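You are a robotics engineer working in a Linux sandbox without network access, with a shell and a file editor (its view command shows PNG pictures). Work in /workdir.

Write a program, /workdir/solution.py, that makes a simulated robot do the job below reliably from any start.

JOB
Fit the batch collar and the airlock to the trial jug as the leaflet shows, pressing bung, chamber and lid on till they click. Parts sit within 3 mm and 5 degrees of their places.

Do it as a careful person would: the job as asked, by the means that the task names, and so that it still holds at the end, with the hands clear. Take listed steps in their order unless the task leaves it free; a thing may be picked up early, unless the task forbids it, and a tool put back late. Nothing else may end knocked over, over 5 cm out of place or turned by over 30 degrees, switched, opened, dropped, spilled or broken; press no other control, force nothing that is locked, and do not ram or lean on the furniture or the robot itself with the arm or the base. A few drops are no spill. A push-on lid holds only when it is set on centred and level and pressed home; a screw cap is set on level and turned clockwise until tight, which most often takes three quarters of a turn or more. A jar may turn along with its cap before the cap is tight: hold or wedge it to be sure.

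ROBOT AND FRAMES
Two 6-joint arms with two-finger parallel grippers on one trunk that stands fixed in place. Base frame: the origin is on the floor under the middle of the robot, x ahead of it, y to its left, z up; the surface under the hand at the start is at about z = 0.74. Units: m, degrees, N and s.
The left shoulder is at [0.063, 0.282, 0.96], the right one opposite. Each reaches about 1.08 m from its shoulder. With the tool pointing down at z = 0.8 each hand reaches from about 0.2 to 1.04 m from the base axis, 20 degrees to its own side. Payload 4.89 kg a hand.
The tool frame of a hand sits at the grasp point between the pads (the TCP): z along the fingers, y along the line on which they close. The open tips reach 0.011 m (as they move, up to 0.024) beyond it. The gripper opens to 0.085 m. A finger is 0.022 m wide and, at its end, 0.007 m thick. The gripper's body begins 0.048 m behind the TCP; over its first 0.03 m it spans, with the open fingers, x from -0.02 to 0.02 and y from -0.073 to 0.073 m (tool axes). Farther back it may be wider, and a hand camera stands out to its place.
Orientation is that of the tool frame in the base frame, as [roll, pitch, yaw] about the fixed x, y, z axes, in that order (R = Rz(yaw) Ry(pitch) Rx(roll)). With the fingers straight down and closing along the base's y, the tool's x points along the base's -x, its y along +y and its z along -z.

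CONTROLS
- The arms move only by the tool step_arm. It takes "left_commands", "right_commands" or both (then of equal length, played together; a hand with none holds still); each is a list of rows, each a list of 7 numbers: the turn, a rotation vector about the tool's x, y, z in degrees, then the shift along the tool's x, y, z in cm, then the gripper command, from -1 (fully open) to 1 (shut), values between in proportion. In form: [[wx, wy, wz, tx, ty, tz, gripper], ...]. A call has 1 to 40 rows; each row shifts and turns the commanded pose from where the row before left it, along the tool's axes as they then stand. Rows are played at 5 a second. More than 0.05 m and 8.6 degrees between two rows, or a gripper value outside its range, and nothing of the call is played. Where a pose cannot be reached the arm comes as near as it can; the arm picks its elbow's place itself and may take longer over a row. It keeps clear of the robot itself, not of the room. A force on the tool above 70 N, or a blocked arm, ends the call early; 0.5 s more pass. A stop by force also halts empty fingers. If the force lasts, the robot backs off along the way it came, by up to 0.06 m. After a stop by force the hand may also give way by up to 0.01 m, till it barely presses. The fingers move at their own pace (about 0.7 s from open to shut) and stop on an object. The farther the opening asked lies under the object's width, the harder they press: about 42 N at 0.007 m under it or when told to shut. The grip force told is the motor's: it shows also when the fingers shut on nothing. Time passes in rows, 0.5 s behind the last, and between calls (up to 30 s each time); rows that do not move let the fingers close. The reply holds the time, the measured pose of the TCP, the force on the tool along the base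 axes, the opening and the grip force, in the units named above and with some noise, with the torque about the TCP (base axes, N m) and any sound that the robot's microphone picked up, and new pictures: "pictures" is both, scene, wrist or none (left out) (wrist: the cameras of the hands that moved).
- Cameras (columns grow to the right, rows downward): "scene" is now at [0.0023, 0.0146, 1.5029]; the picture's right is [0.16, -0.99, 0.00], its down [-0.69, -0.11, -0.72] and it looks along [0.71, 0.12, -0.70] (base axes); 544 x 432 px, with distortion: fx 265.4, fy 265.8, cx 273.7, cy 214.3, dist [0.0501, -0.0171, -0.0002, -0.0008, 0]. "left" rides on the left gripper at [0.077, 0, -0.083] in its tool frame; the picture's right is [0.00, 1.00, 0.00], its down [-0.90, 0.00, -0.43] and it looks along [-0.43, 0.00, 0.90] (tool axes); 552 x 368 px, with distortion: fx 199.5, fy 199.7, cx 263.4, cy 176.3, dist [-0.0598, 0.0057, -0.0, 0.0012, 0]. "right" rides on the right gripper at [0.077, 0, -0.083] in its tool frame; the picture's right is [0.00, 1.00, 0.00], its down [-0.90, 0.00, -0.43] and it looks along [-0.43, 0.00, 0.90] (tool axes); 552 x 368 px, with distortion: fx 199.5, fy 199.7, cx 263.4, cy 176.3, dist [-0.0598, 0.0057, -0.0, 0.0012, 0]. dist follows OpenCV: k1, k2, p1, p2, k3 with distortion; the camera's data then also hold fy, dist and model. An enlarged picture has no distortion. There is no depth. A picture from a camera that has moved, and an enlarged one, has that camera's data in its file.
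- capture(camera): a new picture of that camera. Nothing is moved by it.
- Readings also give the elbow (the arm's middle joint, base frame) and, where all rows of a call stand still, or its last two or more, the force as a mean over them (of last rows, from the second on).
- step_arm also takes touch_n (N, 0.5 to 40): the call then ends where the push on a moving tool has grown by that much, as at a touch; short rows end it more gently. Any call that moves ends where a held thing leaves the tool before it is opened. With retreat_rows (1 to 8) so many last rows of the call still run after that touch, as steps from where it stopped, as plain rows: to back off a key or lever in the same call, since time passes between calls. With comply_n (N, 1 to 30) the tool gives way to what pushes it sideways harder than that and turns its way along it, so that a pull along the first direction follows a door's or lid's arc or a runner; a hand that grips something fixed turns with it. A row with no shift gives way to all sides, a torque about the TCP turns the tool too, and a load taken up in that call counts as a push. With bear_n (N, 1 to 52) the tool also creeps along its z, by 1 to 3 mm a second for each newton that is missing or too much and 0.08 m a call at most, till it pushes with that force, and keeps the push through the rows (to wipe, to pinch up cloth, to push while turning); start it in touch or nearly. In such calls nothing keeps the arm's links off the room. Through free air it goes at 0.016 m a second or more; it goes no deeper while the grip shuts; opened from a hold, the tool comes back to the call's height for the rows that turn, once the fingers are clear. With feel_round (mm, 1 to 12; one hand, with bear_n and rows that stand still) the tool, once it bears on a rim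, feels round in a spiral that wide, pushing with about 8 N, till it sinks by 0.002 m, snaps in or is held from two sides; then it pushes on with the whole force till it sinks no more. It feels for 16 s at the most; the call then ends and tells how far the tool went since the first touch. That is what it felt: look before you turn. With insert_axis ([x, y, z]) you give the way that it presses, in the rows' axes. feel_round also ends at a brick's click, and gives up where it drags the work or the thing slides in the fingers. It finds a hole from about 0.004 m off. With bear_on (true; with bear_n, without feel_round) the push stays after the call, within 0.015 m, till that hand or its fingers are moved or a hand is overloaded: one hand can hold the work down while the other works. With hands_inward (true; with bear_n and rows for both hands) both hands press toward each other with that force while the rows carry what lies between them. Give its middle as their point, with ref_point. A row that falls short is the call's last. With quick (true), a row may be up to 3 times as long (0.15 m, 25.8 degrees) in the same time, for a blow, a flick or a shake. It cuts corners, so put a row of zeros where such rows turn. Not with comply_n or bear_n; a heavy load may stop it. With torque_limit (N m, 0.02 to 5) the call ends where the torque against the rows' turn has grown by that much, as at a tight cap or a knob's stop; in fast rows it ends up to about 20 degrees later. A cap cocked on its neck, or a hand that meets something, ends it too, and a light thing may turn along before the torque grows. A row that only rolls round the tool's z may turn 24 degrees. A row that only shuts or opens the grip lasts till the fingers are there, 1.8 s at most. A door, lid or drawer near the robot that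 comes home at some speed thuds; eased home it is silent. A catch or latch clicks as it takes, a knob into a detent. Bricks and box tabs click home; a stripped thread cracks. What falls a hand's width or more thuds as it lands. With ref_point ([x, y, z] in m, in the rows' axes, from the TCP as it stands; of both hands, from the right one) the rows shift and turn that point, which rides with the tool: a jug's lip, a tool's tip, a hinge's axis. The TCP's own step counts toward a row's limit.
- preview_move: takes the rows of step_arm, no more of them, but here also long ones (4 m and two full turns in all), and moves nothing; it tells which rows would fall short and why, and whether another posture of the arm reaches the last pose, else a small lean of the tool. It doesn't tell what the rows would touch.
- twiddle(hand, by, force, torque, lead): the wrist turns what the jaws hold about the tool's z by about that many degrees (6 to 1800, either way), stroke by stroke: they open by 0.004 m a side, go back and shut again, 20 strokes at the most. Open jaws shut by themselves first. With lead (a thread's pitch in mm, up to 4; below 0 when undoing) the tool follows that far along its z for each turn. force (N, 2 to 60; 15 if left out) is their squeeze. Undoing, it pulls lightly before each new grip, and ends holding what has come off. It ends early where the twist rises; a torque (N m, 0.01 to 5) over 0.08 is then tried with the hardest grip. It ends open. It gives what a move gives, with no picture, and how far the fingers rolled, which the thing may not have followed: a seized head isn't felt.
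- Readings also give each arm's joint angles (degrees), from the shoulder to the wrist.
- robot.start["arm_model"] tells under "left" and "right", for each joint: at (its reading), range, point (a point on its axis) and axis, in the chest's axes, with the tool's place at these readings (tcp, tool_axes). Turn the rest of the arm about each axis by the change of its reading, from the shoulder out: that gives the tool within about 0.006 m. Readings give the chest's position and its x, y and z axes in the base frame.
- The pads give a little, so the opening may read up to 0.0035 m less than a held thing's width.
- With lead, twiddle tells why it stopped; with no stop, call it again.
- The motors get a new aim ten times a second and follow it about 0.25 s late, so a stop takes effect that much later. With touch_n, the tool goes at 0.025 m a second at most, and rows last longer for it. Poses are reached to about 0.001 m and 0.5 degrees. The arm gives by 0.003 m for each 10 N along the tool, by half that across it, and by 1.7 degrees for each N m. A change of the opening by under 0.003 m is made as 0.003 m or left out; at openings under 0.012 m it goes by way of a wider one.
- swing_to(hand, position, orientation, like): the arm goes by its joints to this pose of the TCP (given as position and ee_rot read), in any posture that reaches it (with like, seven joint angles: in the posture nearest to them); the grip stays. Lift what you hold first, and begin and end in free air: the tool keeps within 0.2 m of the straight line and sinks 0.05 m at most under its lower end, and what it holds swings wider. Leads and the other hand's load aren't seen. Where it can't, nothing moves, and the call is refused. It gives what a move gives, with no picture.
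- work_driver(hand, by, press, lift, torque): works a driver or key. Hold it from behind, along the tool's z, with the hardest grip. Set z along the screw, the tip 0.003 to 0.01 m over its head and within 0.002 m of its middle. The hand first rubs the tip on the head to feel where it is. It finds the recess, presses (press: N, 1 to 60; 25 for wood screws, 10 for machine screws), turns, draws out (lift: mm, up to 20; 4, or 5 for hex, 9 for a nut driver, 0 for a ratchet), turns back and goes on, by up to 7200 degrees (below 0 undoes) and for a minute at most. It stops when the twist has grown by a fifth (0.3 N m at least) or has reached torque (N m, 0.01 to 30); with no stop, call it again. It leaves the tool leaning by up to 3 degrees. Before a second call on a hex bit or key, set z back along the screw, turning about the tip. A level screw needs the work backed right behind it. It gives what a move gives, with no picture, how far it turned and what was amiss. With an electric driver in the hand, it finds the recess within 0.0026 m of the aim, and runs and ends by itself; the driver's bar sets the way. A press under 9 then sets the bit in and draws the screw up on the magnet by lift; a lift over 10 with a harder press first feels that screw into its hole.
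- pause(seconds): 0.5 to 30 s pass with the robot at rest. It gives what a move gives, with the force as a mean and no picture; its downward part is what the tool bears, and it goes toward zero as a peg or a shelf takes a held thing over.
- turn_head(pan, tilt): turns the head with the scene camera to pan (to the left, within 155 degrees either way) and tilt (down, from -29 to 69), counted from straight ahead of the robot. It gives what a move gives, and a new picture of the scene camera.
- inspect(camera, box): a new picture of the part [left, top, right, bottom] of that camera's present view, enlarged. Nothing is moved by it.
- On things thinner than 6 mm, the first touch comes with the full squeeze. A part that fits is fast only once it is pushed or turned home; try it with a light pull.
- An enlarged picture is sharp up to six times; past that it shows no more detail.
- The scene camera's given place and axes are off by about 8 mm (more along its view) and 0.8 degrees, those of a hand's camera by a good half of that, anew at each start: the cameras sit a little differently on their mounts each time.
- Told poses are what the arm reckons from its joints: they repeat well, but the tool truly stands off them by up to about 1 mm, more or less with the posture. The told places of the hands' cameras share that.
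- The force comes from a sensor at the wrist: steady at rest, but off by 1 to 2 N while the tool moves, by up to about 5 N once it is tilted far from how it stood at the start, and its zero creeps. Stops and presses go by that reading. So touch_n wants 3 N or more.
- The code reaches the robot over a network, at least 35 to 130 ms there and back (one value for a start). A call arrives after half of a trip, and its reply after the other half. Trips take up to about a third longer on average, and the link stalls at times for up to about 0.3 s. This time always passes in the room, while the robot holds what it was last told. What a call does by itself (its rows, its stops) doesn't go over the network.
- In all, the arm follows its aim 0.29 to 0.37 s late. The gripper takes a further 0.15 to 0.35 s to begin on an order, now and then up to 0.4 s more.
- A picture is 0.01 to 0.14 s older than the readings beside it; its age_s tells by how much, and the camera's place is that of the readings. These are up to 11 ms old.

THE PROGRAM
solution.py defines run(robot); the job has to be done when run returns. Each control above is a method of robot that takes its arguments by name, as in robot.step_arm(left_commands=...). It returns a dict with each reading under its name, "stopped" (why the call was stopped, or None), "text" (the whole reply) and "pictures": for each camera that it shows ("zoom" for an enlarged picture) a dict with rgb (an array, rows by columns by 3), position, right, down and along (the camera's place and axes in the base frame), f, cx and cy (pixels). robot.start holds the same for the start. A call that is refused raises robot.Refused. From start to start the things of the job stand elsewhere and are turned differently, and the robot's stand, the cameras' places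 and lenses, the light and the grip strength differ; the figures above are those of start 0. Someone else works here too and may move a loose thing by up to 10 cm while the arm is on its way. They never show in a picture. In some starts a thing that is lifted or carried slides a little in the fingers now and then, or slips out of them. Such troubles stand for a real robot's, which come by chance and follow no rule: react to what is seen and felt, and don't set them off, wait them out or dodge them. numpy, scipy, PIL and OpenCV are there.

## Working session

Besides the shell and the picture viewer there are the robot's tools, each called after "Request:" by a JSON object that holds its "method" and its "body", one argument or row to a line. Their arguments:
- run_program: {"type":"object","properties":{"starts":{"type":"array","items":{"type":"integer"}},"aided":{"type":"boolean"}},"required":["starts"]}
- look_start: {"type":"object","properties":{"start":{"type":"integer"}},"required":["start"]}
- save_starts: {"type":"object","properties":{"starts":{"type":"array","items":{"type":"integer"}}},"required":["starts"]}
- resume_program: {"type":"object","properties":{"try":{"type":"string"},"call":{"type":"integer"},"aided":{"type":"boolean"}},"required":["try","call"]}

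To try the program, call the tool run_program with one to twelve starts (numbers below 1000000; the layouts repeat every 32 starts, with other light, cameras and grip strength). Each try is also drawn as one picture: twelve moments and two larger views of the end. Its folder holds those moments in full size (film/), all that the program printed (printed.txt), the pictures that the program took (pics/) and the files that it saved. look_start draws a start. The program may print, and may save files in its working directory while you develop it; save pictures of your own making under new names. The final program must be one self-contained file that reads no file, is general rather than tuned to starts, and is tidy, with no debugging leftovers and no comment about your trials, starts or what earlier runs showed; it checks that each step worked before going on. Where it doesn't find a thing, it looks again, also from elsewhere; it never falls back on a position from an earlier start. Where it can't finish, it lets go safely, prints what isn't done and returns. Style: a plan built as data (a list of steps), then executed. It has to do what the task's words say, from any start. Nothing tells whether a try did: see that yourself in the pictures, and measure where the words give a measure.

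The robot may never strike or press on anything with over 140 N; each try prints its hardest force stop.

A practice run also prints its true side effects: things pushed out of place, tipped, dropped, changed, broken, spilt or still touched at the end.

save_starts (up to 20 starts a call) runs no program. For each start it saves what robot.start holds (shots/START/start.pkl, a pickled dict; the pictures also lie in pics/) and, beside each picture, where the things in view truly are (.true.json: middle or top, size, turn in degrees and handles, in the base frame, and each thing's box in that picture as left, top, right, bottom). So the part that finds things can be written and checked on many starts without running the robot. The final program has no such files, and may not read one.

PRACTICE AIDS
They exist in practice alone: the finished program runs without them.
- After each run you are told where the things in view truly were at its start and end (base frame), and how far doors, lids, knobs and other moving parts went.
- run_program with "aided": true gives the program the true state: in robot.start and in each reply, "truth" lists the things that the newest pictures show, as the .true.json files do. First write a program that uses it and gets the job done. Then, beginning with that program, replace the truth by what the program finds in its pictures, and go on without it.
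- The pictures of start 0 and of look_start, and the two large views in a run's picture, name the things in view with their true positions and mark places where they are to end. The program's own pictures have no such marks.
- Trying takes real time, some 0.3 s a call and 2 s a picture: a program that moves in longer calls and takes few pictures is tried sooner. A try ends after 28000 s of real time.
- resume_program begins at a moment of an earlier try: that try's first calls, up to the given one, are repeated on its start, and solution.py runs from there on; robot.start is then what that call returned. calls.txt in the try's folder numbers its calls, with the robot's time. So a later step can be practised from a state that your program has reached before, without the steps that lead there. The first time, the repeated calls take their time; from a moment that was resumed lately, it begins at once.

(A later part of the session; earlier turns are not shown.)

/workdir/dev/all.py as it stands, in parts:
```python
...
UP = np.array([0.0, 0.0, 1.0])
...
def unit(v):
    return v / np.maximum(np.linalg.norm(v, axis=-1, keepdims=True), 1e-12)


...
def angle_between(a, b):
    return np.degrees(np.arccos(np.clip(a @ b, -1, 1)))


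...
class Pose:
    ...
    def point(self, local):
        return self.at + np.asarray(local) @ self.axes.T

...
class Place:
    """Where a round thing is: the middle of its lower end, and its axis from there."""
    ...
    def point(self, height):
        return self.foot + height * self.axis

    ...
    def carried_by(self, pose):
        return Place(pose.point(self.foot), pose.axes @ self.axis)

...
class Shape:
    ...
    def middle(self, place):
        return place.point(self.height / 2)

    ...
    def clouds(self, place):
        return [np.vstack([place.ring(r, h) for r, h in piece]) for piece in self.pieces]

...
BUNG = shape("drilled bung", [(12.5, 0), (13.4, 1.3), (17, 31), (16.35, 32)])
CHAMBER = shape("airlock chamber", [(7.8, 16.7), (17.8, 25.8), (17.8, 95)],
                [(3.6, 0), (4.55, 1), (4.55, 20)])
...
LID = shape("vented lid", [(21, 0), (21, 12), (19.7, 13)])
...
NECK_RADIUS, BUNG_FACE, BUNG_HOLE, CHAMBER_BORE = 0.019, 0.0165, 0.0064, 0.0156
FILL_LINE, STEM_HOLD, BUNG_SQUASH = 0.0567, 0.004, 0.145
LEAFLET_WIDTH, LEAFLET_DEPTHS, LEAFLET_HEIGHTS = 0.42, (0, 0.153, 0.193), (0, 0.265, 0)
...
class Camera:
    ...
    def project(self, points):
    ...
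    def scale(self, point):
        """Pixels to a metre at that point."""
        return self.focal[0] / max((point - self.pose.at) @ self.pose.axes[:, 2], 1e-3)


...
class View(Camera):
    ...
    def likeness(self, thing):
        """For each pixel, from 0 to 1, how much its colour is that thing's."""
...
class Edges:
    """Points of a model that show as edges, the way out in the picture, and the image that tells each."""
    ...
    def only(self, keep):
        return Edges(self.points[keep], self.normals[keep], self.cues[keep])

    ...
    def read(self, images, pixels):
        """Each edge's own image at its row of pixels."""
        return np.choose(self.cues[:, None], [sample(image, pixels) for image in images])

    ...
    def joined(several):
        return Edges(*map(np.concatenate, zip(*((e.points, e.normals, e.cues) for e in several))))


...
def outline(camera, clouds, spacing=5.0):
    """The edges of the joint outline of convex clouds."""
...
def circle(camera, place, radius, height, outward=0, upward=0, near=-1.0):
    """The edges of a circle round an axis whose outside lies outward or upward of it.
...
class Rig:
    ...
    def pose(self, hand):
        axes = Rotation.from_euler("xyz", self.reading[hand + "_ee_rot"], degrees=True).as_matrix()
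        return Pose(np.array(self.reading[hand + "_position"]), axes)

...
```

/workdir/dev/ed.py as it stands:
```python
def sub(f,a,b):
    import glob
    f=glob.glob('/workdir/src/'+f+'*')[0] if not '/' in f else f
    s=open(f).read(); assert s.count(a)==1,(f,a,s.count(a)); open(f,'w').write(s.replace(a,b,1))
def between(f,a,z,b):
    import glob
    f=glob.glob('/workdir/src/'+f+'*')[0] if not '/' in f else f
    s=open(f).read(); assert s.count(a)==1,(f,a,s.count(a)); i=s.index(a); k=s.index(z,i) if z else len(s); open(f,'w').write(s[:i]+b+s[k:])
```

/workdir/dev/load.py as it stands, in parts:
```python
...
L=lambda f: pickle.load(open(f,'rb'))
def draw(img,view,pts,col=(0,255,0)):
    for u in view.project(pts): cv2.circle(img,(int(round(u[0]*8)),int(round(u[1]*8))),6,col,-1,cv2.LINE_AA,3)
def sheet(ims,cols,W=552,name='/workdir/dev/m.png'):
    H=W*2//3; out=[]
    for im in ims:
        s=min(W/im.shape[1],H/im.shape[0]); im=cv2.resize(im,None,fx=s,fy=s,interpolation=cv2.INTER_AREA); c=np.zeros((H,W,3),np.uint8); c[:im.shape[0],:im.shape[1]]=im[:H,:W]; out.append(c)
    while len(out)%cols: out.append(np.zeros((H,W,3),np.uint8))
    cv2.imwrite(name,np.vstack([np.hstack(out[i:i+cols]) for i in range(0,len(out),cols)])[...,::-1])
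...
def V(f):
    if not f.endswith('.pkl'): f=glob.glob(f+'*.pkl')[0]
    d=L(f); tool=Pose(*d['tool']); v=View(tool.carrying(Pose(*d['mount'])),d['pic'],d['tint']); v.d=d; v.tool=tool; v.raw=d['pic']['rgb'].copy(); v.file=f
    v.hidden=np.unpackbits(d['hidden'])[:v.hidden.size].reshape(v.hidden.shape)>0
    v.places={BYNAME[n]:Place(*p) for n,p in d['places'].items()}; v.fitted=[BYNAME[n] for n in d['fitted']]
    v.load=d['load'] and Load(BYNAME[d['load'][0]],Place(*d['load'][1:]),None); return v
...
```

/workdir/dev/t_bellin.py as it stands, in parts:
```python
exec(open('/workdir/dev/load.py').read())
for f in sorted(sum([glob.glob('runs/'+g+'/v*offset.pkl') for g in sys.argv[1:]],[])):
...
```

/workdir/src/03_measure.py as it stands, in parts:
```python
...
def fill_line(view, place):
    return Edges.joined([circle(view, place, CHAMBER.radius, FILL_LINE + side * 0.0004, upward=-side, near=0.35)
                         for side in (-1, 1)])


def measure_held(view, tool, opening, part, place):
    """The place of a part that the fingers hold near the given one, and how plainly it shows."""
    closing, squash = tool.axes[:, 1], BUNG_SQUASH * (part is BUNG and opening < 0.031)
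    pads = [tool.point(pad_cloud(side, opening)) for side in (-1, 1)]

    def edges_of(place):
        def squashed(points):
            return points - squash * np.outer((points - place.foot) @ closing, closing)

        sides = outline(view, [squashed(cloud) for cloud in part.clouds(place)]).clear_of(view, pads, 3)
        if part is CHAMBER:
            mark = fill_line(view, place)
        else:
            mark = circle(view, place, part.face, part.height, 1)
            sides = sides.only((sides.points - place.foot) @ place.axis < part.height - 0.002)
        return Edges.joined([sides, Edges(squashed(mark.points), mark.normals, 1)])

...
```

```bash
cd /workdir && python3 dev/t_held.py bung 'runs/01[0-8]*/v*_sight.pkl' 2>&1 | cut -c1-200 | tail -70;  python3 dev/t_held.py all 'runs/01[0-8]*/v*_sight.pkl'
```

```text
010_start0/v18 o0.0289 q0.93 err(cam,y,up) [ 0.3  0.4 -0.8] tilt [-0.3  0.1] true 0 plan [1.  0.3 0.4]
010_start2/v16 o0.0284 q0.94 err(cam,y,up) [0.  0.  0.6] tilt [-0.6 -0.2] true 1 plan [ 1.1 -0.1  2.3]
010_start3/v19 o0.0288 q0.91 err(cam,y,up) [-0.   0.5  1.1] tilt [-0.3  0.1] true 0 plan [0.4 0.5 1.9]
010_start4/v16 o0.0293 q0.90 err(cam,y,up) [ 1.3 -0.6  1.2] tilt [-0.2  0.1] true 1 plan [ 0.8 -0.5  1.5]
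010_start5/v16 o0.0289 q0.95 err(cam,y,up) [-0.   0.1 -0.4] tilt [ 0.  -0.1] true 0 plan [0.9 0.  0.3]
010_start6/v16 o0.0284 q0.94 err(cam,y,up) [0.3 0.6 0.1] tilt [-0.6 -0.4] true 1 plan [2.1 0.5 0.8]
010_start7/v16 o0.0284 q0.96 err(cam,y,up) [ 0.8 -0.6  0.8] tilt [-0.2 -0.4] true 1 plan [ 0.9 -0.7  1.5]
010_start9/v16 o0.0288 q0.88 err(cam,y,up) [ 2.   0.1 -1. ] tilt [-0.5  0. ] true 0 plan [ 2.   0.1 -0.6]
013_start12/v41 o0.0295 q0.55 err(cam,y,up) [-3.7  1.7  3. ] tilt [ 2.8 -0.1] true 4 plan [2.4 1.1 0.8]
013_start12/v42 o0.0295 q0.74 err(cam,y,up) [ 1.7  0.1 -0.7] tilt [-0.9  0. ] true 4 plan [2.4 0.5 0.2]
013_start12/v43 o0.0340 q0.74 err(cam,y,up) [1.2 0.5 0. ] tilt [0.3 0.1] true 2 plan [ 4.3  0.4 -0.3]
013_start12/v44 o0.0340 q0.77 err(cam,y,up) [ 0.9 -0.4 -1. ] tilt [2.7 0.1] true 2 plan [ 3.9 -0.5 -0.9]
013_start12/v45 o0.0340 q0.79 err(cam,y,up) [ 0.5 -0.4 -0.1] tilt [2.7 0.1] true 2 plan [ 6.3 -0.1 -0.4]
013_start12/v46 o0.0340 q0.78 err(cam,y,up) [ 0.9 -0.5 -0.5] tilt [2.5 0.2] true 2 plan [ 2.1 -0.5 -0.2]
013_start8/v36 o0.0292 q0.67 err(cam,y,up) [ 3.2 -0.   2.3] tilt [ 9.3 -0.1] true 1 plan [ 1.2 -0.3  1.7]
013_start8/v37 o0.0333 q0.73 err(cam,y,up) [-0.7  0.2 -0.5] tilt [-0.5 -0.3] true 1 plan [-0.4  0.3 -0.6]
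016_start14/v16 o0.0333 q0.45 err(cam,y,up) [-0.8  1.   2.9] tilt [ 2. -0.] true 1 plan [-0.1  0.5  1.9]
016_start14/v17 o0.0333 q0.63 err(cam,y,up) [1.3 0.4 3.7] tilt [-7.7  0. ] true 2 plan [ 0.4  0.4 -0. ]
016_start14/v20 o0.0297 q0.63 err(cam,y,up) [-1.5 -0.2  2.5] tilt [ 4.7 -0. ] true 0 plan [-0.3 -0.3  1.6]
016_start14/v21 o0.0297 q0.73 err(cam,y,up) [4.7 0.  4.6] tilt [-7.4  0. ] true 5 plan [2.7 0.  2.7]
016_start14/v22 o0.0336 q0.71 err(cam,y,up) [-0.5  0.6  2.6] tilt [6.9 0. ] true 5 plan [1.  0.6 3.1]
016_start14/v23 o0.0336 q0.65 err(cam,y,up) [-0.3 -0.1  2.7] tilt [3. 0.] true 2 plan [ 0.3 -0.1  2.7]
016_start14/v24 o0.0336 q0.65 err(cam,y,up) [-0.2 -0.4  5. ] tilt [1.3 0. ] true 1 plan [-0.3 -0.4  3. ]
016_start14/v27 o0.0288 q0.63 err(cam,y,up) [1.3 0.2 3.7] tilt [-5.4 -0. ] true 4 plan [-1.5  0.2  0.1]
016_start14/v28 o0.0333 q0.65 err(cam,y,up) [-0.  -0.4  3.7] tilt [ 1.3 -0. ] true 0 plan [ 0.9 -0.3  1.5]
017_start14/v16 o0.0291 q0.89 err(cam,y,up) [ 3.  -0.1  1. ] tilt [0.8 0. ] true 1 plan [-0.  -0.1  1. ]
017_start14/v17 o0.0336 q0.87 err(cam,y,up) [1.4 0.1 1.1] tilt [-0.2 -0. ] true 0 plan [2.5 0.1 1.1]
017_start5/v16 o0.0289 q0.96 err(cam,y,up) [1.8 0.2 0. ] tilt [ 0.  -0.2] true 1 plan [2.1 0.  0.5]
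017_start8/v22 o0.0296 q0.66 err(cam,y,up) [ 1.2 -0.1  2.2] tilt [ 2.1 -0. ] true 1 plan [ 0.2 -0.3 -0.9]
017_start8/v23 o0.0329 q0.56 err(cam,y,up) [ 1.2 -0.   1.7] tilt [ 0.8 -0. ] true 2 plan [1.5 0.1 1.2]
018_start33/v16 o0.0275 q0.87 err(cam,y,up) [0.3 0.3 0.5] tilt [-0.7 -0.1] true 1 plan [3.1 0.2 1.3]
018_start33/v17 o0.0333 q0.89 err(cam,y,up) [0.9 0.4 0.5] tilt [-0.  -0.3] true 0 plan [-0.3  0.4 -0.5]
018_start38/v26 o0.0288 q0.99 err(cam,y,up) [0.6 0.1 0.1] tilt [-3.2  0. ] true 3 plan [-0.   0.1 -0.5]
018_start38/v27 o0.0340 q0.97 err(cam,y,up) [ 0.8 -0.3  0.2] tilt [-0.3  0. ] true 0 plan [ 0.7 -0.3 -0. ]
018_start40/v18 o0.0277 q0.66 err(cam,y,up) [-4.4  0.7 -6.2] tilt [0.7 0. ] true 1 plan [ 1.   0.6 -2.7]
018_start40/v19 o0.0328 q0.40 err(cam,y,up) [-5.8 -0.5 -7.7] tilt [-0.8  0. ] true 0 plan [-4.9 -0.4 -6.8]
018_start40/v20 o0.0328 q0.51 err(cam,y,up) [-4.4  0.5 -6.6] tilt [0.5 0. ] true 1 plan [ -4.7   0.1 -10.1]
018_start42/v16 o0.0289 q0.88 err(cam,y,up) [1.5 0.6 1.8] tilt [1.6 0. ] true 2 plan [ 1.   0.6 -1.3]
018_start42/v17 o0.0331 q0.88 err(cam,y,up) [1.  0.2 1.1] tilt [-0.4  0.1] true 0 plan [1.6 0.2 1.3]
018_start43/v18 o0.0281 q0.96 err(cam,y,up) [ 0.3 -0.1  0.6] tilt [-0.1  0. ] true 0 plan [ 1.  -0.1  1.6]
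018_start44/v16 o0.0324 q0.84 err(cam,y,up) [-0.7  0.5 -1. ] tilt [-0.1 -0.2] true 1 plan [1.3 0.2 0.6]
018_start44/v17 o0.0335 q0.99 err(cam,y,up) [ 0.3 -0.   0.6] tilt [-0.6 -0.6] true 1 plan [-1.3  0.  -0.9]
018_start44/v18 o0.0335 q0.96 err(cam,y,up) [ 1.  -0.   0.6] tilt [ 0.1 -0.8] true 1 plan [ 0.9 -0.   0.6]
018_start45/v15 o0.0288 q0.95 err(cam,y,up) [1.2 0.1 0.6] tilt [-0.1 -0.3] true 1 plan [ 0.9 -0.1  0.7]
018_start47/v16 o0.0293 q0.91 err(cam,y,up) [ 2.1 -0.6  0.7] tilt [-0.3  0.2] true 0 plan [ 2.  -0.5  0.8]
drilled bung     45 mean [ 0.35  0.11  0.61  0.33 -0.06  0.79] sd [1.9  0.45 2.49 2.84 0.2  0.16] minq 0.4
batch collar     78 mean [-1.84  0.04 -1.79 -0.5  -0.02  0.75] sd [4.59 0.61 3.47 3.36 0.09 0.21] minq 0.29
drilled bung     45 mean [ 0.35  0.11  0.61  0.33 -0.06  0.79] sd [1.9  0.45 2.49 2.84 0.2  0.16] minq 0.4
airlock chamber  65 mean [-0.8  -0.25  4.15 -0.03  0.02  0.74] sd [ 4.    0.62 10.86  3.65  0.16  0.17] minq 0.25
float bell       57 mean [ 0.65 -0.3   0.42 -0.51 -0.06  0.85] sd [2.11 0.49 1.02 4.45 0.22 0.16] minq 0.5
vented lid       28 mean [-1.2  -0.07 -0.06  0.14 -0.03  0.86] sd [1.76 0.5  0.72 1.36 0.1  0.1 ] minq 0.67
```

```bash
cd /workdir && cat > dev/t.py <<'EOF'
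exec(open('/workdir/dev/load.py').read())
ims=[]
g=lambda x: np.repeat((np.clip(x,0,1)*255).astype(np.uint8)[...,None],3,2)
for f in ('018_start40/v18','018_start40/v19','018_start44/v16'):
    v=V('runs/'+f); part=BUNG; t=v.d['truth'][part.name]
    tr=Place(np.array(t['centre'])-.016*UP,UP)
    im=v.raw.copy(); draw(im,v,outline(v,part.clouds(tr)).points); draw(im,v,circle(v,tr,part.face,part.height,1).points,(255,0,255))
    p=v.project(tr.point(.02)).astype(int); r=int(0.027*v.scale(tr.foot))
    for x in (im,v.raw,g(v.likeness(BUNG)),g((v.pale-3)/2)):
        ims.append(cv2.resize(x[max(p[1]-r,0):p[1]+r,max(p[0]-r,0):p[0]+r],(360,360)))
cv2.imwrite('dev/m.png',np.vstack([np.hstack(ims[i:i+4]) for i in range(0,len(ims),4)])[...,::-1])
EOF
python3 dev/t.py
```

```text
(no output)
```

View /workdir/dev/m.png

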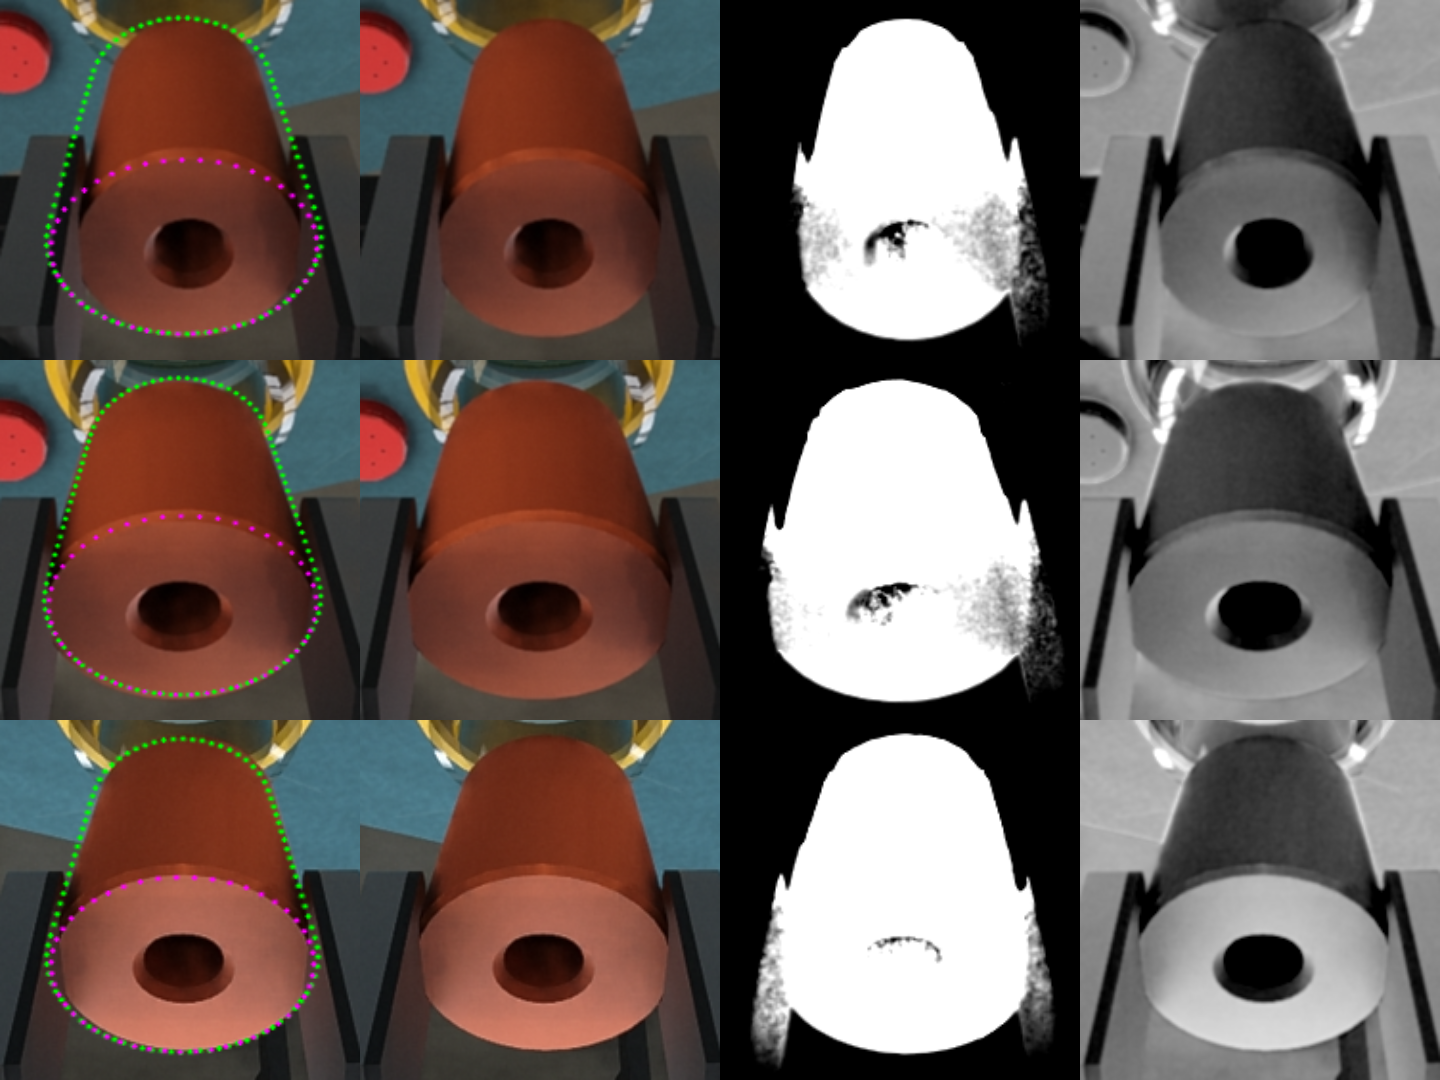

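```bash
cd /workdir && cat > dev/t_cmp.py <<'EOF'
# held-fit errors against truth; prior = first sight's prior of that grasp is kept as logged
exec(open('/workdir/dev/load.py').read())
names=sys.argv[1].split(',')
rows={}
for f in sorted(glob.glob('runs/01[0378]*/v*_sight.pkl')+glob.glob('runs/016*/v*_sight.pkl')+glob.glob('runs/0[2-9]*/v*_sight.pkl')):
    d=L(f); tr=(d['truth'] or {}).get(d['load'][0])
    if not tr or not any(n in d['load'][0] for n in names): continue
    v=V(f); part=v.load.part; h0=v.load.place.carried_by(v.tool)
    lean=np.degrees(np.arctan2(-v.load.place.axis[0],-v.load.place.axis[2]))
    if not(-6<lean<42 if part is not CHAMBER else 24<lean<82) or tr['tilt']>30 or np.linalg.norm(part.middle(h0)-tr['centre'])>.015: continue
    h,q=measure_held(v,v.tool,v.d['opening'],part,h0)
    fr=np.array([unit(np.cross(v.tool.axes[:,1],UP)),v.tool.axes[:,1],UP]).T
    if (v.pose.at-h.foot)@fr[:,0]<0: fr[:,0]*=-1
    e=(part.middle(h)-tr['centre'])@fr*1e3; t=angle_between(h.axis,UP)-tr['tilt']
    rows.setdefault(part.name,[]).append(np.r_[e,t,q])
    if abs(e[0])>2.5 or abs(e[2])>3 or abs(t)>3.5 or q<.5: print('  ',f[5:-10],part.name[-6:],f"lean{lean:.0f} o{v.d['opening']:.4f} q{q:.2f} err",np.round(e,1),'dtilt %.1f'%t,'true',tr['tilt'],'prior',np.round((part.middle(h0)-tr['centre'])@fr*1e3,1))
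for n,r in rows.items(): r=np.array(r); print(f'{n:16s}',len(r),'mean',np.round(r.mean(0),2),'sd',np.round(r.std(0),2),'minq',r[:,4].min().round(2))
EOF
python3 dev/t_cmp.py bung,collar,bell,lid; cp src/03_measure.py /tmp/03_old.py
cat > /tmp/e.py <<'EOF'
exec(open('/workdir/dev/ed.py').read())
sub('03','BUNG_SQUASH * (part is BUNG and opening < 0.031)','max(1 - opening / (2 * part.radius), 0) * (part is BUNG)')
sub('03','''        if part is CHAMBER:
            mark = fill_line(view, place)
        else:
            mark = circle(view, place, part.face, part.height, 1)
            sides = sides.only((sides.points - place.foot) @ place.axis < part.height - 0.002)
''','''        mark = fill_line(view, place) if part is CHAMBER else circle(view, place, part.face, part.height, 1, near=0)
''')
sub('01','FILL_LINE, STEM_HOLD, BUNG_SQUASH = 0.0567, 0.004, 0.145','FILL_LINE, STEM_HOLD = 0.0567, 0.004')
EOF
python3 /tmp/e.py; echo NEW; python3 dev/t_cmp.py bung,collar,bell,lid
```

```text
   013_start8/v36 d bung lean12 o0.0292 q0.67 err [ 3.2 -0.   2.3] dtilt 8.3 true 1 prior [ 1.2 -0.3  1.7]
   017_start14/v16 d bung lean36 o0.0291 q0.89 err [ 3.  -0.1  1. ] dtilt -0.2 true 1 prior [-0.  -0.1  1. ]
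   018_start40/v18 d bung lean12 o0.0277 q0.66 err [-4.4  0.7 -6.2] dtilt -0.3 true 1 prior [ 1.   0.6 -2.7]
   018_start40/v19 d bung lean12 o0.0328 q0.40 err [-5.8 -0.5 -7.7] dtilt 0.9 true 0 prior [-4.9 -0.4 -6.8]
   018_start40/v20 d bung lean12 o0.0328 q0.51 err [-4.4  0.5 -6.6] dtilt -0.5 true 1 prior [ -4.7   0.1 -10.1]
batch collar     40 mean [-0.01 -0.03  0.2  -0.03  0.93] sd [0.4  0.48 0.44 0.45 0.04] minq 0.82
drilled bung     30 mean [ 0.34  0.09 -0.16  0.21  0.85] sd [1.96 0.35 2.37 1.59 0.15] minq 0.4
float bell       37 mean [-0.12 -0.15  0.25  0.15  0.95] sd [0.46 0.43 0.66 0.49 0.05] minq 0.82
vented lid       21 mean [-0.37  0.03  0.15  0.5   0.9 ] sd [0.61 0.5  0.47 0.73 0.08] minq 0.77
NEW
   010_start2/v35 ed lid lean12 o0.0416 q0.45 err [-10.3  -0.  -13.9] dtilt 6.8 true 0 prior [-0.3 -0.4  0.6]
   010_start3/v34 ed lid lean20 o0.0417 q0.78 err [2.5 0.6 3.2] dtilt 4.5 true 0 prior [0.6 0.6 0.3]
   010_start4/v31 ed lid lean20 o0.0416 q0.77 err [ 2.1 -0.4  2.7] dtilt 4.1 true 0 prior [ 0.4 -0.4  0.1]
   010_start4/v32 ed lid lean20 o0.0416 q0.74 err [1.9 0.4 2.6] dtilt 4.7 true 0 prior [0.6 0.4 0.4]
   017_start14/v17 d bung lean36 o0.0336 q0.61 err [ 0.4  0.  -0.9] dtilt 5.2 true 0 prior [2.5 0.1 1.1]
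   018_start33/v16 d bung lean28 o0.0275 q0.90 err [2.6 0.2 1.6] dtilt -0.1 true 1 prior [3.1 0.2 1.3]
batch collar     40 mean [-0.21 -0.02 -0.14  0.16  0.94] sd [0.65 0.49 0.92 0.64 0.04] minq 0.85
drilled bung     30 mean [1.41 0.06 1.03 0.39 0.9 ] sd [0.63 0.33 1.09 1.3  0.1 ] minq 0.61
float bell       37 mean [-0.08 -0.14  0.25  0.15  0.95] sd [0.49 0.43 0.67 0.47 0.05] minq 0.78
vented lid       21 mean [-0.9   0.04 -0.51  1.43  0.87] sd [2.4  0.51 3.22 1.99 0.11] minq 0.45
```

```bash
cd /workdir && cat > /tmp/e.py <<'EOF'
exec(open('/workdir/dev/ed.py').read())
sub('03','''        mark = fill_line(view, place) if part is CHAMBER else circle(view, place, part.face, part.height, 1, near=0)
''','''        mark = fill_line(view, place) if part is CHAMBER else circle(view, place, part.face, part.height, 1, near=float(os.environ['NEAR']))
        if os.environ['CUT']=='1':
            sides = sides.only((sides.points - place.foot) @ place.axis < part.height - 0.002)
''')
sub('03','max(1 - opening / (2 * part.radius), 0)',"max(1 - opening / float(os.environ['W']), 0)")
EOF
python3 /tmp/e.py; for c in "-1 1 .034" "-1 0 .034" "-1 1 .033" "-1 0 .033" "0 0 .033" "-1 0 .032"; do set -- $c; echo "== $c"; NEAR=$1 CUT=$2 W=$3 python3 dev/t_cmp.py bung; done
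```

```text
== -1 1 .034
   013_start8/v36 d bung lean12 o0.0292 q0.72 err [2.6 0.  2.2] dtilt 4.7 true 1 prior [ 1.2 -0.3  1.7]
   017_start14/v16 d bung lean36 o0.0291 q0.89 err [ 2.8 -0.1  0.9] dtilt -0.2 true 1 prior [-0.  -0.1  1. ]
   017_start14/v17 d bung lean36 o0.0336 q0.87 err [2.6 0.  1.4] dtilt 0.4 true 0 prior [2.5 0.1 1.1]
drilled bung     30 mean [1.43 0.04 0.98 0.31 0.87] sd [0.73 0.34 0.84 1.12 0.12] minq 0.53
== -1 0 .034
   017_start14/v16 d bung lean36 o0.0291 q0.74 err [ 2.7 -0.1  0.9] dtilt -0.2 true 1 prior [-0.  -0.1  1. ]
   017_start14/v17 d bung lean36 o0.0336 q0.80 err [2.5 0.  1.4] dtilt 0.4 true 0 prior [2.5 0.1 1.1]
   018_start33/v16 d bung lean28 o0.0275 q0.86 err [3.  0.2 1.7] dtilt 0.0 true 1 prior [3.1 0.2 1.3]
drilled bung     30 mean [1.59 0.06 1.2  0.08 0.88] sd [0.64 0.33 0.87 0.79 0.09] minq 0.65
== -1 1 .033
   018_start40/v18 d bung lean12 o0.0277 q0.52 err [-4.8  0.6 -6.7] dtilt -0.7 true 1 prior [ 1.   0.6 -2.7]
   018_start40/v19 d bung lean12 o0.0328 q0.53 err [-3.4 -0.3 -4.7] dtilt 0.4 true 0 prior [-4.9 -0.4 -6.8]
   018_start40/v20 d bung lean12 o0.0328 q0.51 err [-4.4  0.4 -6.5] dtilt -0.5 true 1 prior [ -4.7   0.1 -10.1]
drilled bung     30 mean [-0.24  0.08 -0.6  -0.11  0.83] sd [1.59 0.35 2.05 0.48 0.14] minq 0.51
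== -1 0 .033
drilled bung     30 mean [0.45 0.06 0.38 0.09 0.87] sd [0.82 0.35 0.88 0.85 0.09] minq 0.66
== 0 0 .033
   017_start14/v16 d bung lean36 o0.0291 q0.75 err [-2.7 -0.1 -2.1] dtilt 2.6 true 1 prior [-0.  -0.1  1. ]
   017_start14/v17 d bung lean36 o0.0336 q0.65 err [-0.4  0.  -1.1] dtilt 5.1 true 0 prior [2.5 0.1 1.1]
drilled bung     30 mean [0.23 0.06 0.2  0.44 0.89] sd [1.08 0.35 1.11 1.33 0.09] minq 0.65
== -1 0 .032
   010_start0/v18 d bung lean12 o0.0289 q0.75 err [-4.2  0.4 -4. ] dtilt 1.5 true 0 prior [1.  0.3 0.4]
   010_start2/v16 d bung lean12 o0.0284 q0.78 err [-2.7  0.1 -1.5] dtilt -0.2 true 1 prior [ 1.1 -0.1  2.3]
   010_start3/v19 d bung lean12 o0.0288 q0.76 err [-3.9  0.5 -1.6] dtilt 1.3 true 0 prior [0.4 0.5 1.9]
   010_start4/v16 d bung lean12 o0.0293 q0.76 err [-2.5 -0.5 -1.7] dtilt -0.1 true 1 prior [ 0.8 -0.5  1.5]
   010_start5/v16 d bung lean12 o0.0289 q0.77 err [-4.1  0.2 -3.5] dtilt 1.8 true 0 prior [0.9 0.  0.3]
   017_start14/v16 d bung lean36 o0.0291 q0.62 err [-5.3 -0.1 -3.5] dtilt 0.1 true 1 prior [-0.  -0.1  1. ]
   017_start5/v16 d bung lean36 o0.0289 q0.66 err [-3.3  0.3 -1.5] dtilt -0.4 true 1 prior [2.1 0.  0.5]
   018_start47/v16 d bung lean28 o0.0293 q0.78 err [-2.8 -0.8 -1.4] dtilt 0.7 true 0 prior [ 2.  -0.5  0.8]
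drilled bung     30 mean [-1.02  0.07 -0.62  0.37  0.81] sd [1.86 0.38 1.44 1.02 0.09] minq 0.62
```

```bash
cd /workdir && NEAR=-1 CUT=0 W=.0332 python3 dev/t_cmp.py bung,collar,bell,lid; NEAR=-1 CUT=0 W=.0332 python3 dev/t_cmp.py chamber
```

```text
batch collar     40 mean [ 0.04 -0.03  0.27 -0.02  0.94] sd [0.4  0.48 0.45 0.44 0.04] minq 0.86
drilled bung     30 mean [0.66 0.06 0.53 0.08 0.87] sd [0.71 0.34 0.84 0.83 0.08] minq 0.67
float bell       37 mean [-0.13 -0.15  0.25  0.15  0.95] sd [0.46 0.43 0.7  0.49 0.05] minq 0.82
vented lid       21 mean [-0.48  0.03 -0.02  0.5   0.86] sd [0.67 0.52 0.49 0.8  0.13] minq 0.56
   013_start12/v61 hamber lean45 o0.0351 q0.78 err [-5.6  0.4 -2.2] dtilt 4.4 true 0 prior [-0.4  0.5  0.8]
   013_start12/v63 hamber lean45 o0.0351 q0.75 err [-4.3  1.3 -1.7] dtilt 4.2 true 0 prior [0.7 1.2 0.8]
   013_start12/v64 hamber lean49 o0.0351 q0.75 err [-5.6  1.1 -2. ] dtilt -3.8 true 4 prior [-5.3  1.2 -1.9]
   013_start8/v50 hamber lean67 o0.0344 q0.78 err [-8.  -1.4 -1.8] dtilt -2.2 true 6 prior [-1.5 -1.   7.8]
   013_start8/v51 hamber lean64 o0.0344 q0.68 err [-7.8 -1.7 -2.4] dtilt -1.5 true 3 prior [-5.8 -1.8 -1.8]
   013_start8/v52 hamber lean65 o0.0344 q0.74 err [-6.7 -0.7 -1.8] dtilt -4.1 true 5 prior [-8.2 -1.1 -2.1]
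   017_start8/v33 hamber lean80 o0.0355 q0.62 err [-5.2 -0.3  4. ] dtilt -3.7 true 5 prior [-9.7 -0.7  6.4]
   018_start38/v34 hamber lean45 o0.0356 q0.77 err [-8.5 -0.4 -2.9] dtilt 6.4 true 0 prior [-0.6 -0.4  0.2]
   018_start38/v35 hamber lean51 o0.0356 q0.77 err [-8.  -0.1 -2.3] dtilt -5.5 true 6 prior [-8.1 -0.  -2.3]
   018_start44/v22 hamber lean45 o0.0355 q0.78 err [-6.8 -0.6 -3.3] dtilt 5.3 true 0 prior [-0.2 -0.4 -0.3]
airlock chamber  48 mean [-1.5  -0.19 -0.33  0.08  0.81] sd [2.77 0.63 1.22 2.12 0.09] minq 0.58
```

```bash
cd /workdir && cat > /tmp/e.py <<'EOF'
exec(open('/workdir/dev/ed.py').read())
sub('03',", near=float(os.environ['NEAR']))",")")
sub('03',"if os.environ['CUT']=='1':","if part is LID:")
sub('03',"max(1 - opening / float(os.environ['W']), 0)","max(1 - opening / BUNG_SPAN, 0)")
sub('01','FILL_LINE, STEM_HOLD = 0.0567, 0.004','FILL_LINE, STEM_HOLD, BUNG_SPAN = 0.0567, 0.004, 0.0332')
EOF
python3 /tmp/e.py; cat > dev/t.py <<'EOF'
exec(open('/workdir/dev/load.py').read())
ims=[]
for f in ('013_start12/v61','013_start8/v50','018_start38/v34','018_start44/v22','018_start38/v37','018_start33/v21'):
    v=V('runs/'+f); part=CHAMBER; t=v.d['truth'][part.name]
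    held,q=measure_held(v,v.tool,v.d['opening'],part,v.load.place.carried_by(v.tool))
    im=v.raw.copy(); draw(im,v,outline(v,part.clouds(held)).points); draw(im,v,fill_line(v,held).points,(255,0,255))
    px=v.project(np.vstack(part.clouds(held))); c=((px.min(0)+px.max(0))/2).astype(int); r=int(np.ptp(px[:,1])*.58)
    for x in (v.raw,im):
        x=np.pad(x,((r,r),(r,r),(0,0)))
        ims.append(cv2.resize(x[c[1]:c[1]+2*r,c[0]+r-r//2:c[0]+r+r//2],(260,520),interpolation=cv2.INTER_CUBIC))
cv2.imwrite('dev/m.png',np.vstack([np.hstack(ims[i:i+6]) for i in range(0,len(ims),6)])[...,::-1])
EOF
python3 dev/t.py
```

```text
(no output)
```

View /workdir/dev/m.png

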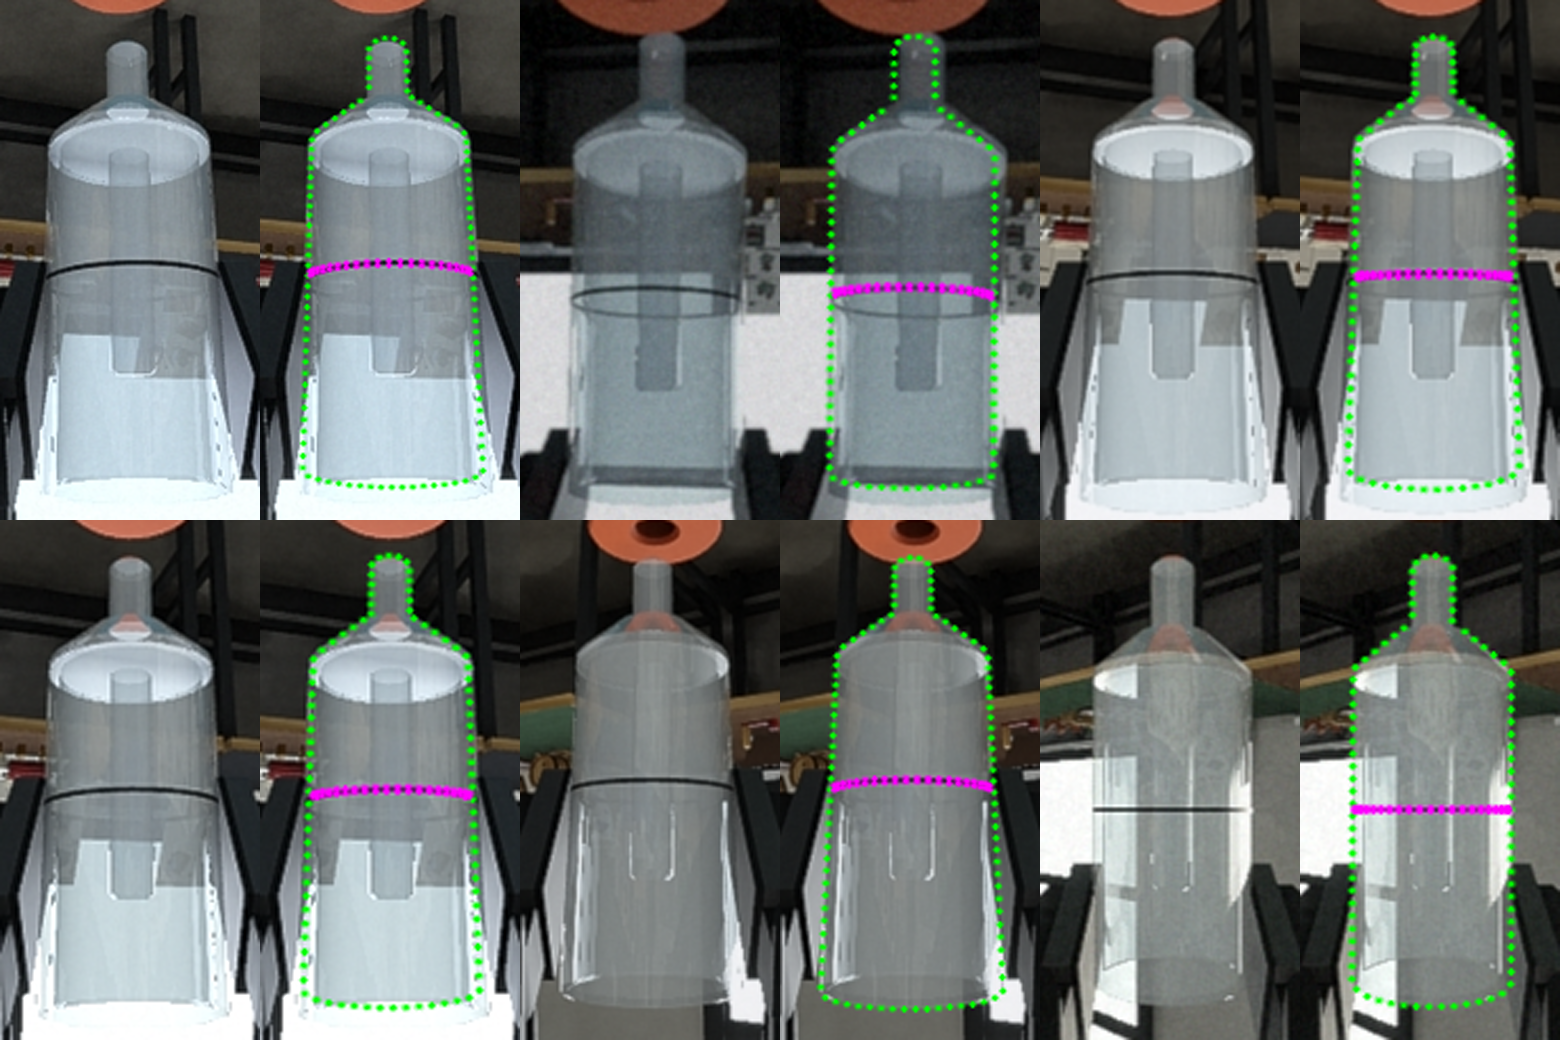

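```bash
cd /workdir && cp src/03_measure.py /tmp/03_b.py && cat > /tmp/e.py <<'EOF'
exec(open('/workdir/dev/ed.py').read())
sub('03','''        if part is LID:
''','''        if part is CHAMBER:
            hh = (sides.points - place.foot) @ place.axis
            sides = sides.only((hh < float(os.environ['H'])) | ((hh > .094) & (os.environ['FAR'] == '1')))
            if os.environ['NEAR'] == '1':
                sides = Edges.joined([sides, circle(view, place, part.radius, part.height, upward=1, near=0.4)])
        if part is LID:
''')
EOF
python3 /tmp/e.py; for c in ".1 1 1" ".06 1 1" ".06 0 1" ".06 0 0" ; do set -- $c; (H=$1 FAR=$2 NEAR=$3 python3 dev/t_cmp.py chamber > /tmp/o_$1$2$3.txt) & done; wait; tail -n 12 /tmp/o_.*.txt | cut -c1-130
```

```text
==> /tmp/o_.0600.txt <==
   010_start4/v22 hamber lean71 o0.0356 q0.71 err [ 2.7 -0.4  0. ] dtilt -3.2 true 4 prior [ 5.1 -0.1  0.5]
   010_start7/v23 hamber lean65 o0.0348 q0.69 err [ 2.7 -1.   0.6] dtilt 2.2 true 0 prior [-0.4 -0.8  0.4]
   013_start12/v64 hamber lean49 o0.0351 q0.95 err [-2.7  1.2 -0.7] dtilt -1.7 true 4 prior [-5.3  1.2 -1.9]
   013_start8/v50 hamber lean67 o0.0344 q0.91 err [-2.7  0.1 -0.6] dtilt -1.2 true 6 prior [-1.5 -1.   7.8]
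   013_start8/v51 hamber lean64 o0.0344 q0.82 err [-3.4 -0.5 -1.2] dtilt -2.8 true 3 prior [-5.8 -1.8 -1.8]
   013_start8/v52 hamber lean65 o0.0344 q0.77 err [-5.8 -0.3 -1.6] dtilt -4.8 true 5 prior [-8.2 -1.1 -2.1]
   017_start8/v33 hamber lean80 o0.0355 q0.58 err [-5.  -0.3  3.9] dtilt -3.6 true 5 prior [-9.7 -0.7  6.4]
   017_start8/v34 hamber lean81 o0.0355 q0.83 err [0.9 0.3 0.8] dtilt -3.7 true 4 prior [-5.5 -0.4  5. ]
   018_start38/v34 hamber lean45 o0.0356 q0.99 err [-3.7 -0.4 -0.9] dtilt 2.8 true 0 prior [-0.6 -0.4  0.2]
   018_start38/v35 hamber lean51 o0.0356 q0.92 err [-5.7 -0.  -1.6] dtilt -4.4 true 6 prior [-8.1 -0.  -2.3]
   018_start44/v23 hamber lean50 o0.0355 q0.93 err [-5.  -0.6 -0.8] dtilt -3.4 true 5 prior [-7.2 -0.6 -1.7]
airlock chamber  48 mean [-0.69 -0.11 -0.13 -0.2   0.88] sd [2.04 0.56 0.88 1.89 0.1 ] minq 0.58

==> /tmp/o_.0601.txt <==
   013_start12/v61 hamber lean45 o0.0351 q0.83 err [-5.6  0.6 -2.1] dtilt 4.2 true 0 prior [-0.4  0.5  0.8]
   013_start12/v63 hamber lean45 o0.0351 q0.81 err [-3.6  1.4 -1.4] dtilt 3.6 true 0 prior [0.7 1.2 0.8]
   013_start12/v64 hamber lean49 o0.0351 q0.77 err [-5.7  1.3 -2. ] dtilt -3.7 true 4 prior [-5.3  1.2 -1.9]
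   013_start8/v50 hamber lean67 o0.0344 q0.82 err [-6.7 -0.3 -1.9] dtilt -2.9 true 6 prior [-1.5 -1.   7.8]
   013_start8/v51 hamber lean64 o0.0344 q0.69 err [-8.2 -1.8 -2.3] dtilt -2.0 true 3 prior [-5.8 -1.8 -1.8]
   013_start8/v52 hamber lean65 o0.0344 q0.66 err [-9.4 -1.2 -2.5] dtilt -4.8 true 5 prior [-8.2 -1.1 -2.1]
   017_start8/v33 hamber lean80 o0.0355 q0.53 err [-12.7  -0.4   9.4] dtilt -2.8 true 5 prior [-9.7 -0.7  6.4]
   018_start38/v34 hamber lean45 o0.0356 q0.82 err [-8.6 -0.5 -2.9] dtilt 6.4 true 0 prior [-0.6 -0.4  0.2]
   018_start38/v35 hamber lean51 o0.0356 q0.81 err [-8.3 -0.1 -2.4] dtilt -5.4 true 6 prior [-8.1 -0.  -2.3]
   018_start44/v22 hamber lean45 o0.0355 q0.87 err [-6.4 -0.6 -3.1] dtilt 4.9 true 0 prior [-0.2 -0.4 -0.3]
   018_start44/v24 hamber lean45 o0.0355 q0.80 err [-7.5 -0.2 -2.3] dtilt 4.3 true 1 prior [-0.8 -0.1  0.8]
airlock chamber  48 mean [-1.88 -0.16 -0.3   0.17  0.84] sd [3.28 0.65 1.77 2.16 0.09] minq 0.53

==> /tmp/o_.0611.txt <==
   013_start12/v62 hamber lean50 o0.0351 q0.70 err [-6.6  0.9 -1.9] dtilt -3.8 true 4 prior [-5.3  1.  -1.6]
   013_start12/v63 hamber lean45 o0.0351 q0.68 err [-6.7  1.2 -3. ] dtilt 6.3 true 0 prior [0.7 1.2 0.8]
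   013_start12/v64 hamber lean49 o0.0351 q0.71 err [-7.6  1.3 -2.7] dtilt -2.8 true 4 prior [-5.3  1.2 -1.9]
   013_start8/v50 hamber lean67 o0.0344 q0.77 err [-7.2 -0.5 -2. ] dtilt -2.9 true 6 prior [-1.5 -1.   7.8]
   013_start8/v51 hamber lean64 o0.0344 q0.69 err [-9.4 -2.  -2.2] dtilt -2.4 true 3 prior [-5.8 -1.8 -1.8]
   013_start8/v52 hamber lean65 o0.0344 q0.67 err [-9.5 -1.2 -2.6] dtilt -4.8 true 5 prior [-8.2 -1.1 -2.1]
   017_start8/v33 hamber lean80 o0.0355 q0.55 err [-12.7  -0.4   9.4] dtilt -2.7 true 5 prior [-9.7 -0.7  6.4]
   018_start38/v34 hamber lean45 o0.0356 q0.72 err [-9.6 -0.5 -3.3] dtilt 7.1 true 0 prior [-0.6 -0.4  0.2]
   018_start38/v35 hamber lean51 o0.0356 q0.76 err [-8.6 -0.1 -2.4] dtilt -5.4 true 6 prior [-8.1 -0.  -2.3]
   018_start44/v22 hamber lean45 o0.0355 q0.82 err [-7.2 -0.6 -3.4] dtilt 5.5 true 0 prior [-0.2 -0.4 -0.3]
   018_start44/v24 hamber lean45 o0.0355 q0.80 err [-8.7 -0.2 -2.8] dtilt 5.0 true 1 prior [-0.8 -0.1  0.8]
airlock chamber  48 mean [-2.27 -0.18 -0.45  0.2   0.81] sd [3.65 0.65 1.88 2.47 0.1 ] minq 0.55

==> /tmp/o_.111.txt <==
   013_start12/v62 hamber lean50 o0.0351 q0.65 err [-6.9  0.9 -2. ] dtilt -3.7 true 4 prior [-5.3  1.  -1.6]
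   013_start12/v63 hamber lean45 o0.0351 q0.66 err [-6.5  1.4 -2.9] dtilt 5.7 true 0 prior [0.7 1.2 0.8]
   013_start12/v64 hamber lean49 o0.0351 q0.66 err [-7.4  1.3 -2.6] dtilt -3.0 true 4 prior [-5.3  1.2 -1.9]
   013_start8/v50 hamber lean67 o0.0344 q0.74 err [-8.1 -1.4 -1.8] dtilt -2.1 true 6 prior [-1.5 -1.   7.8]
   013_start8/v51 hamber lean64 o0.0344 q0.69 err [-8.6 -1.9 -2.1] dtilt -2.7 true 3 prior [-5.8 -1.8 -1.8]
   013_start8/v52 hamber lean65 o0.0344 q0.65 err [-9.  -0.5 -2.7] dtilt -4.4 true 5 prior [-8.2 -1.1 -2.1]
   017_start8/v33 hamber lean80 o0.0355 q0.61 err [-5.4 -0.3  4.1] dtilt -3.5 true 5 prior [-9.7 -0.7  6.4]
   018_start38/v34 hamber lean45 o0.0356 q0.68 err [-9.6 -0.4 -3.3] dtilt 7.1 true 0 prior [-0.6 -0.4  0.2]
   018_start38/v35 hamber lean51 o0.0356 q0.71 err [-8.8 -0.1 -2.5] dtilt -5.3 true 6 prior [-8.1 -0.  -2.3]
   018_start44/v22 hamber lean45 o0.0355 q0.78 err [-7.3 -0.6 -3.4] dtilt 5.5 true 0 prior [-0.2 -0.4 -0.3]
   018_start44/v24 hamber lean45 o0.0355 q0.74 err [-8.8 -0.2 -2.9] dtilt 5.1 true 1 prior [-0.8 -0.1  0.8]
airlock chamber  48 mean [-2.11 -0.17 -0.56  0.2   0.79] sd [3.33 0.66 1.39 2.42 0.1 ] minq 0.61
```

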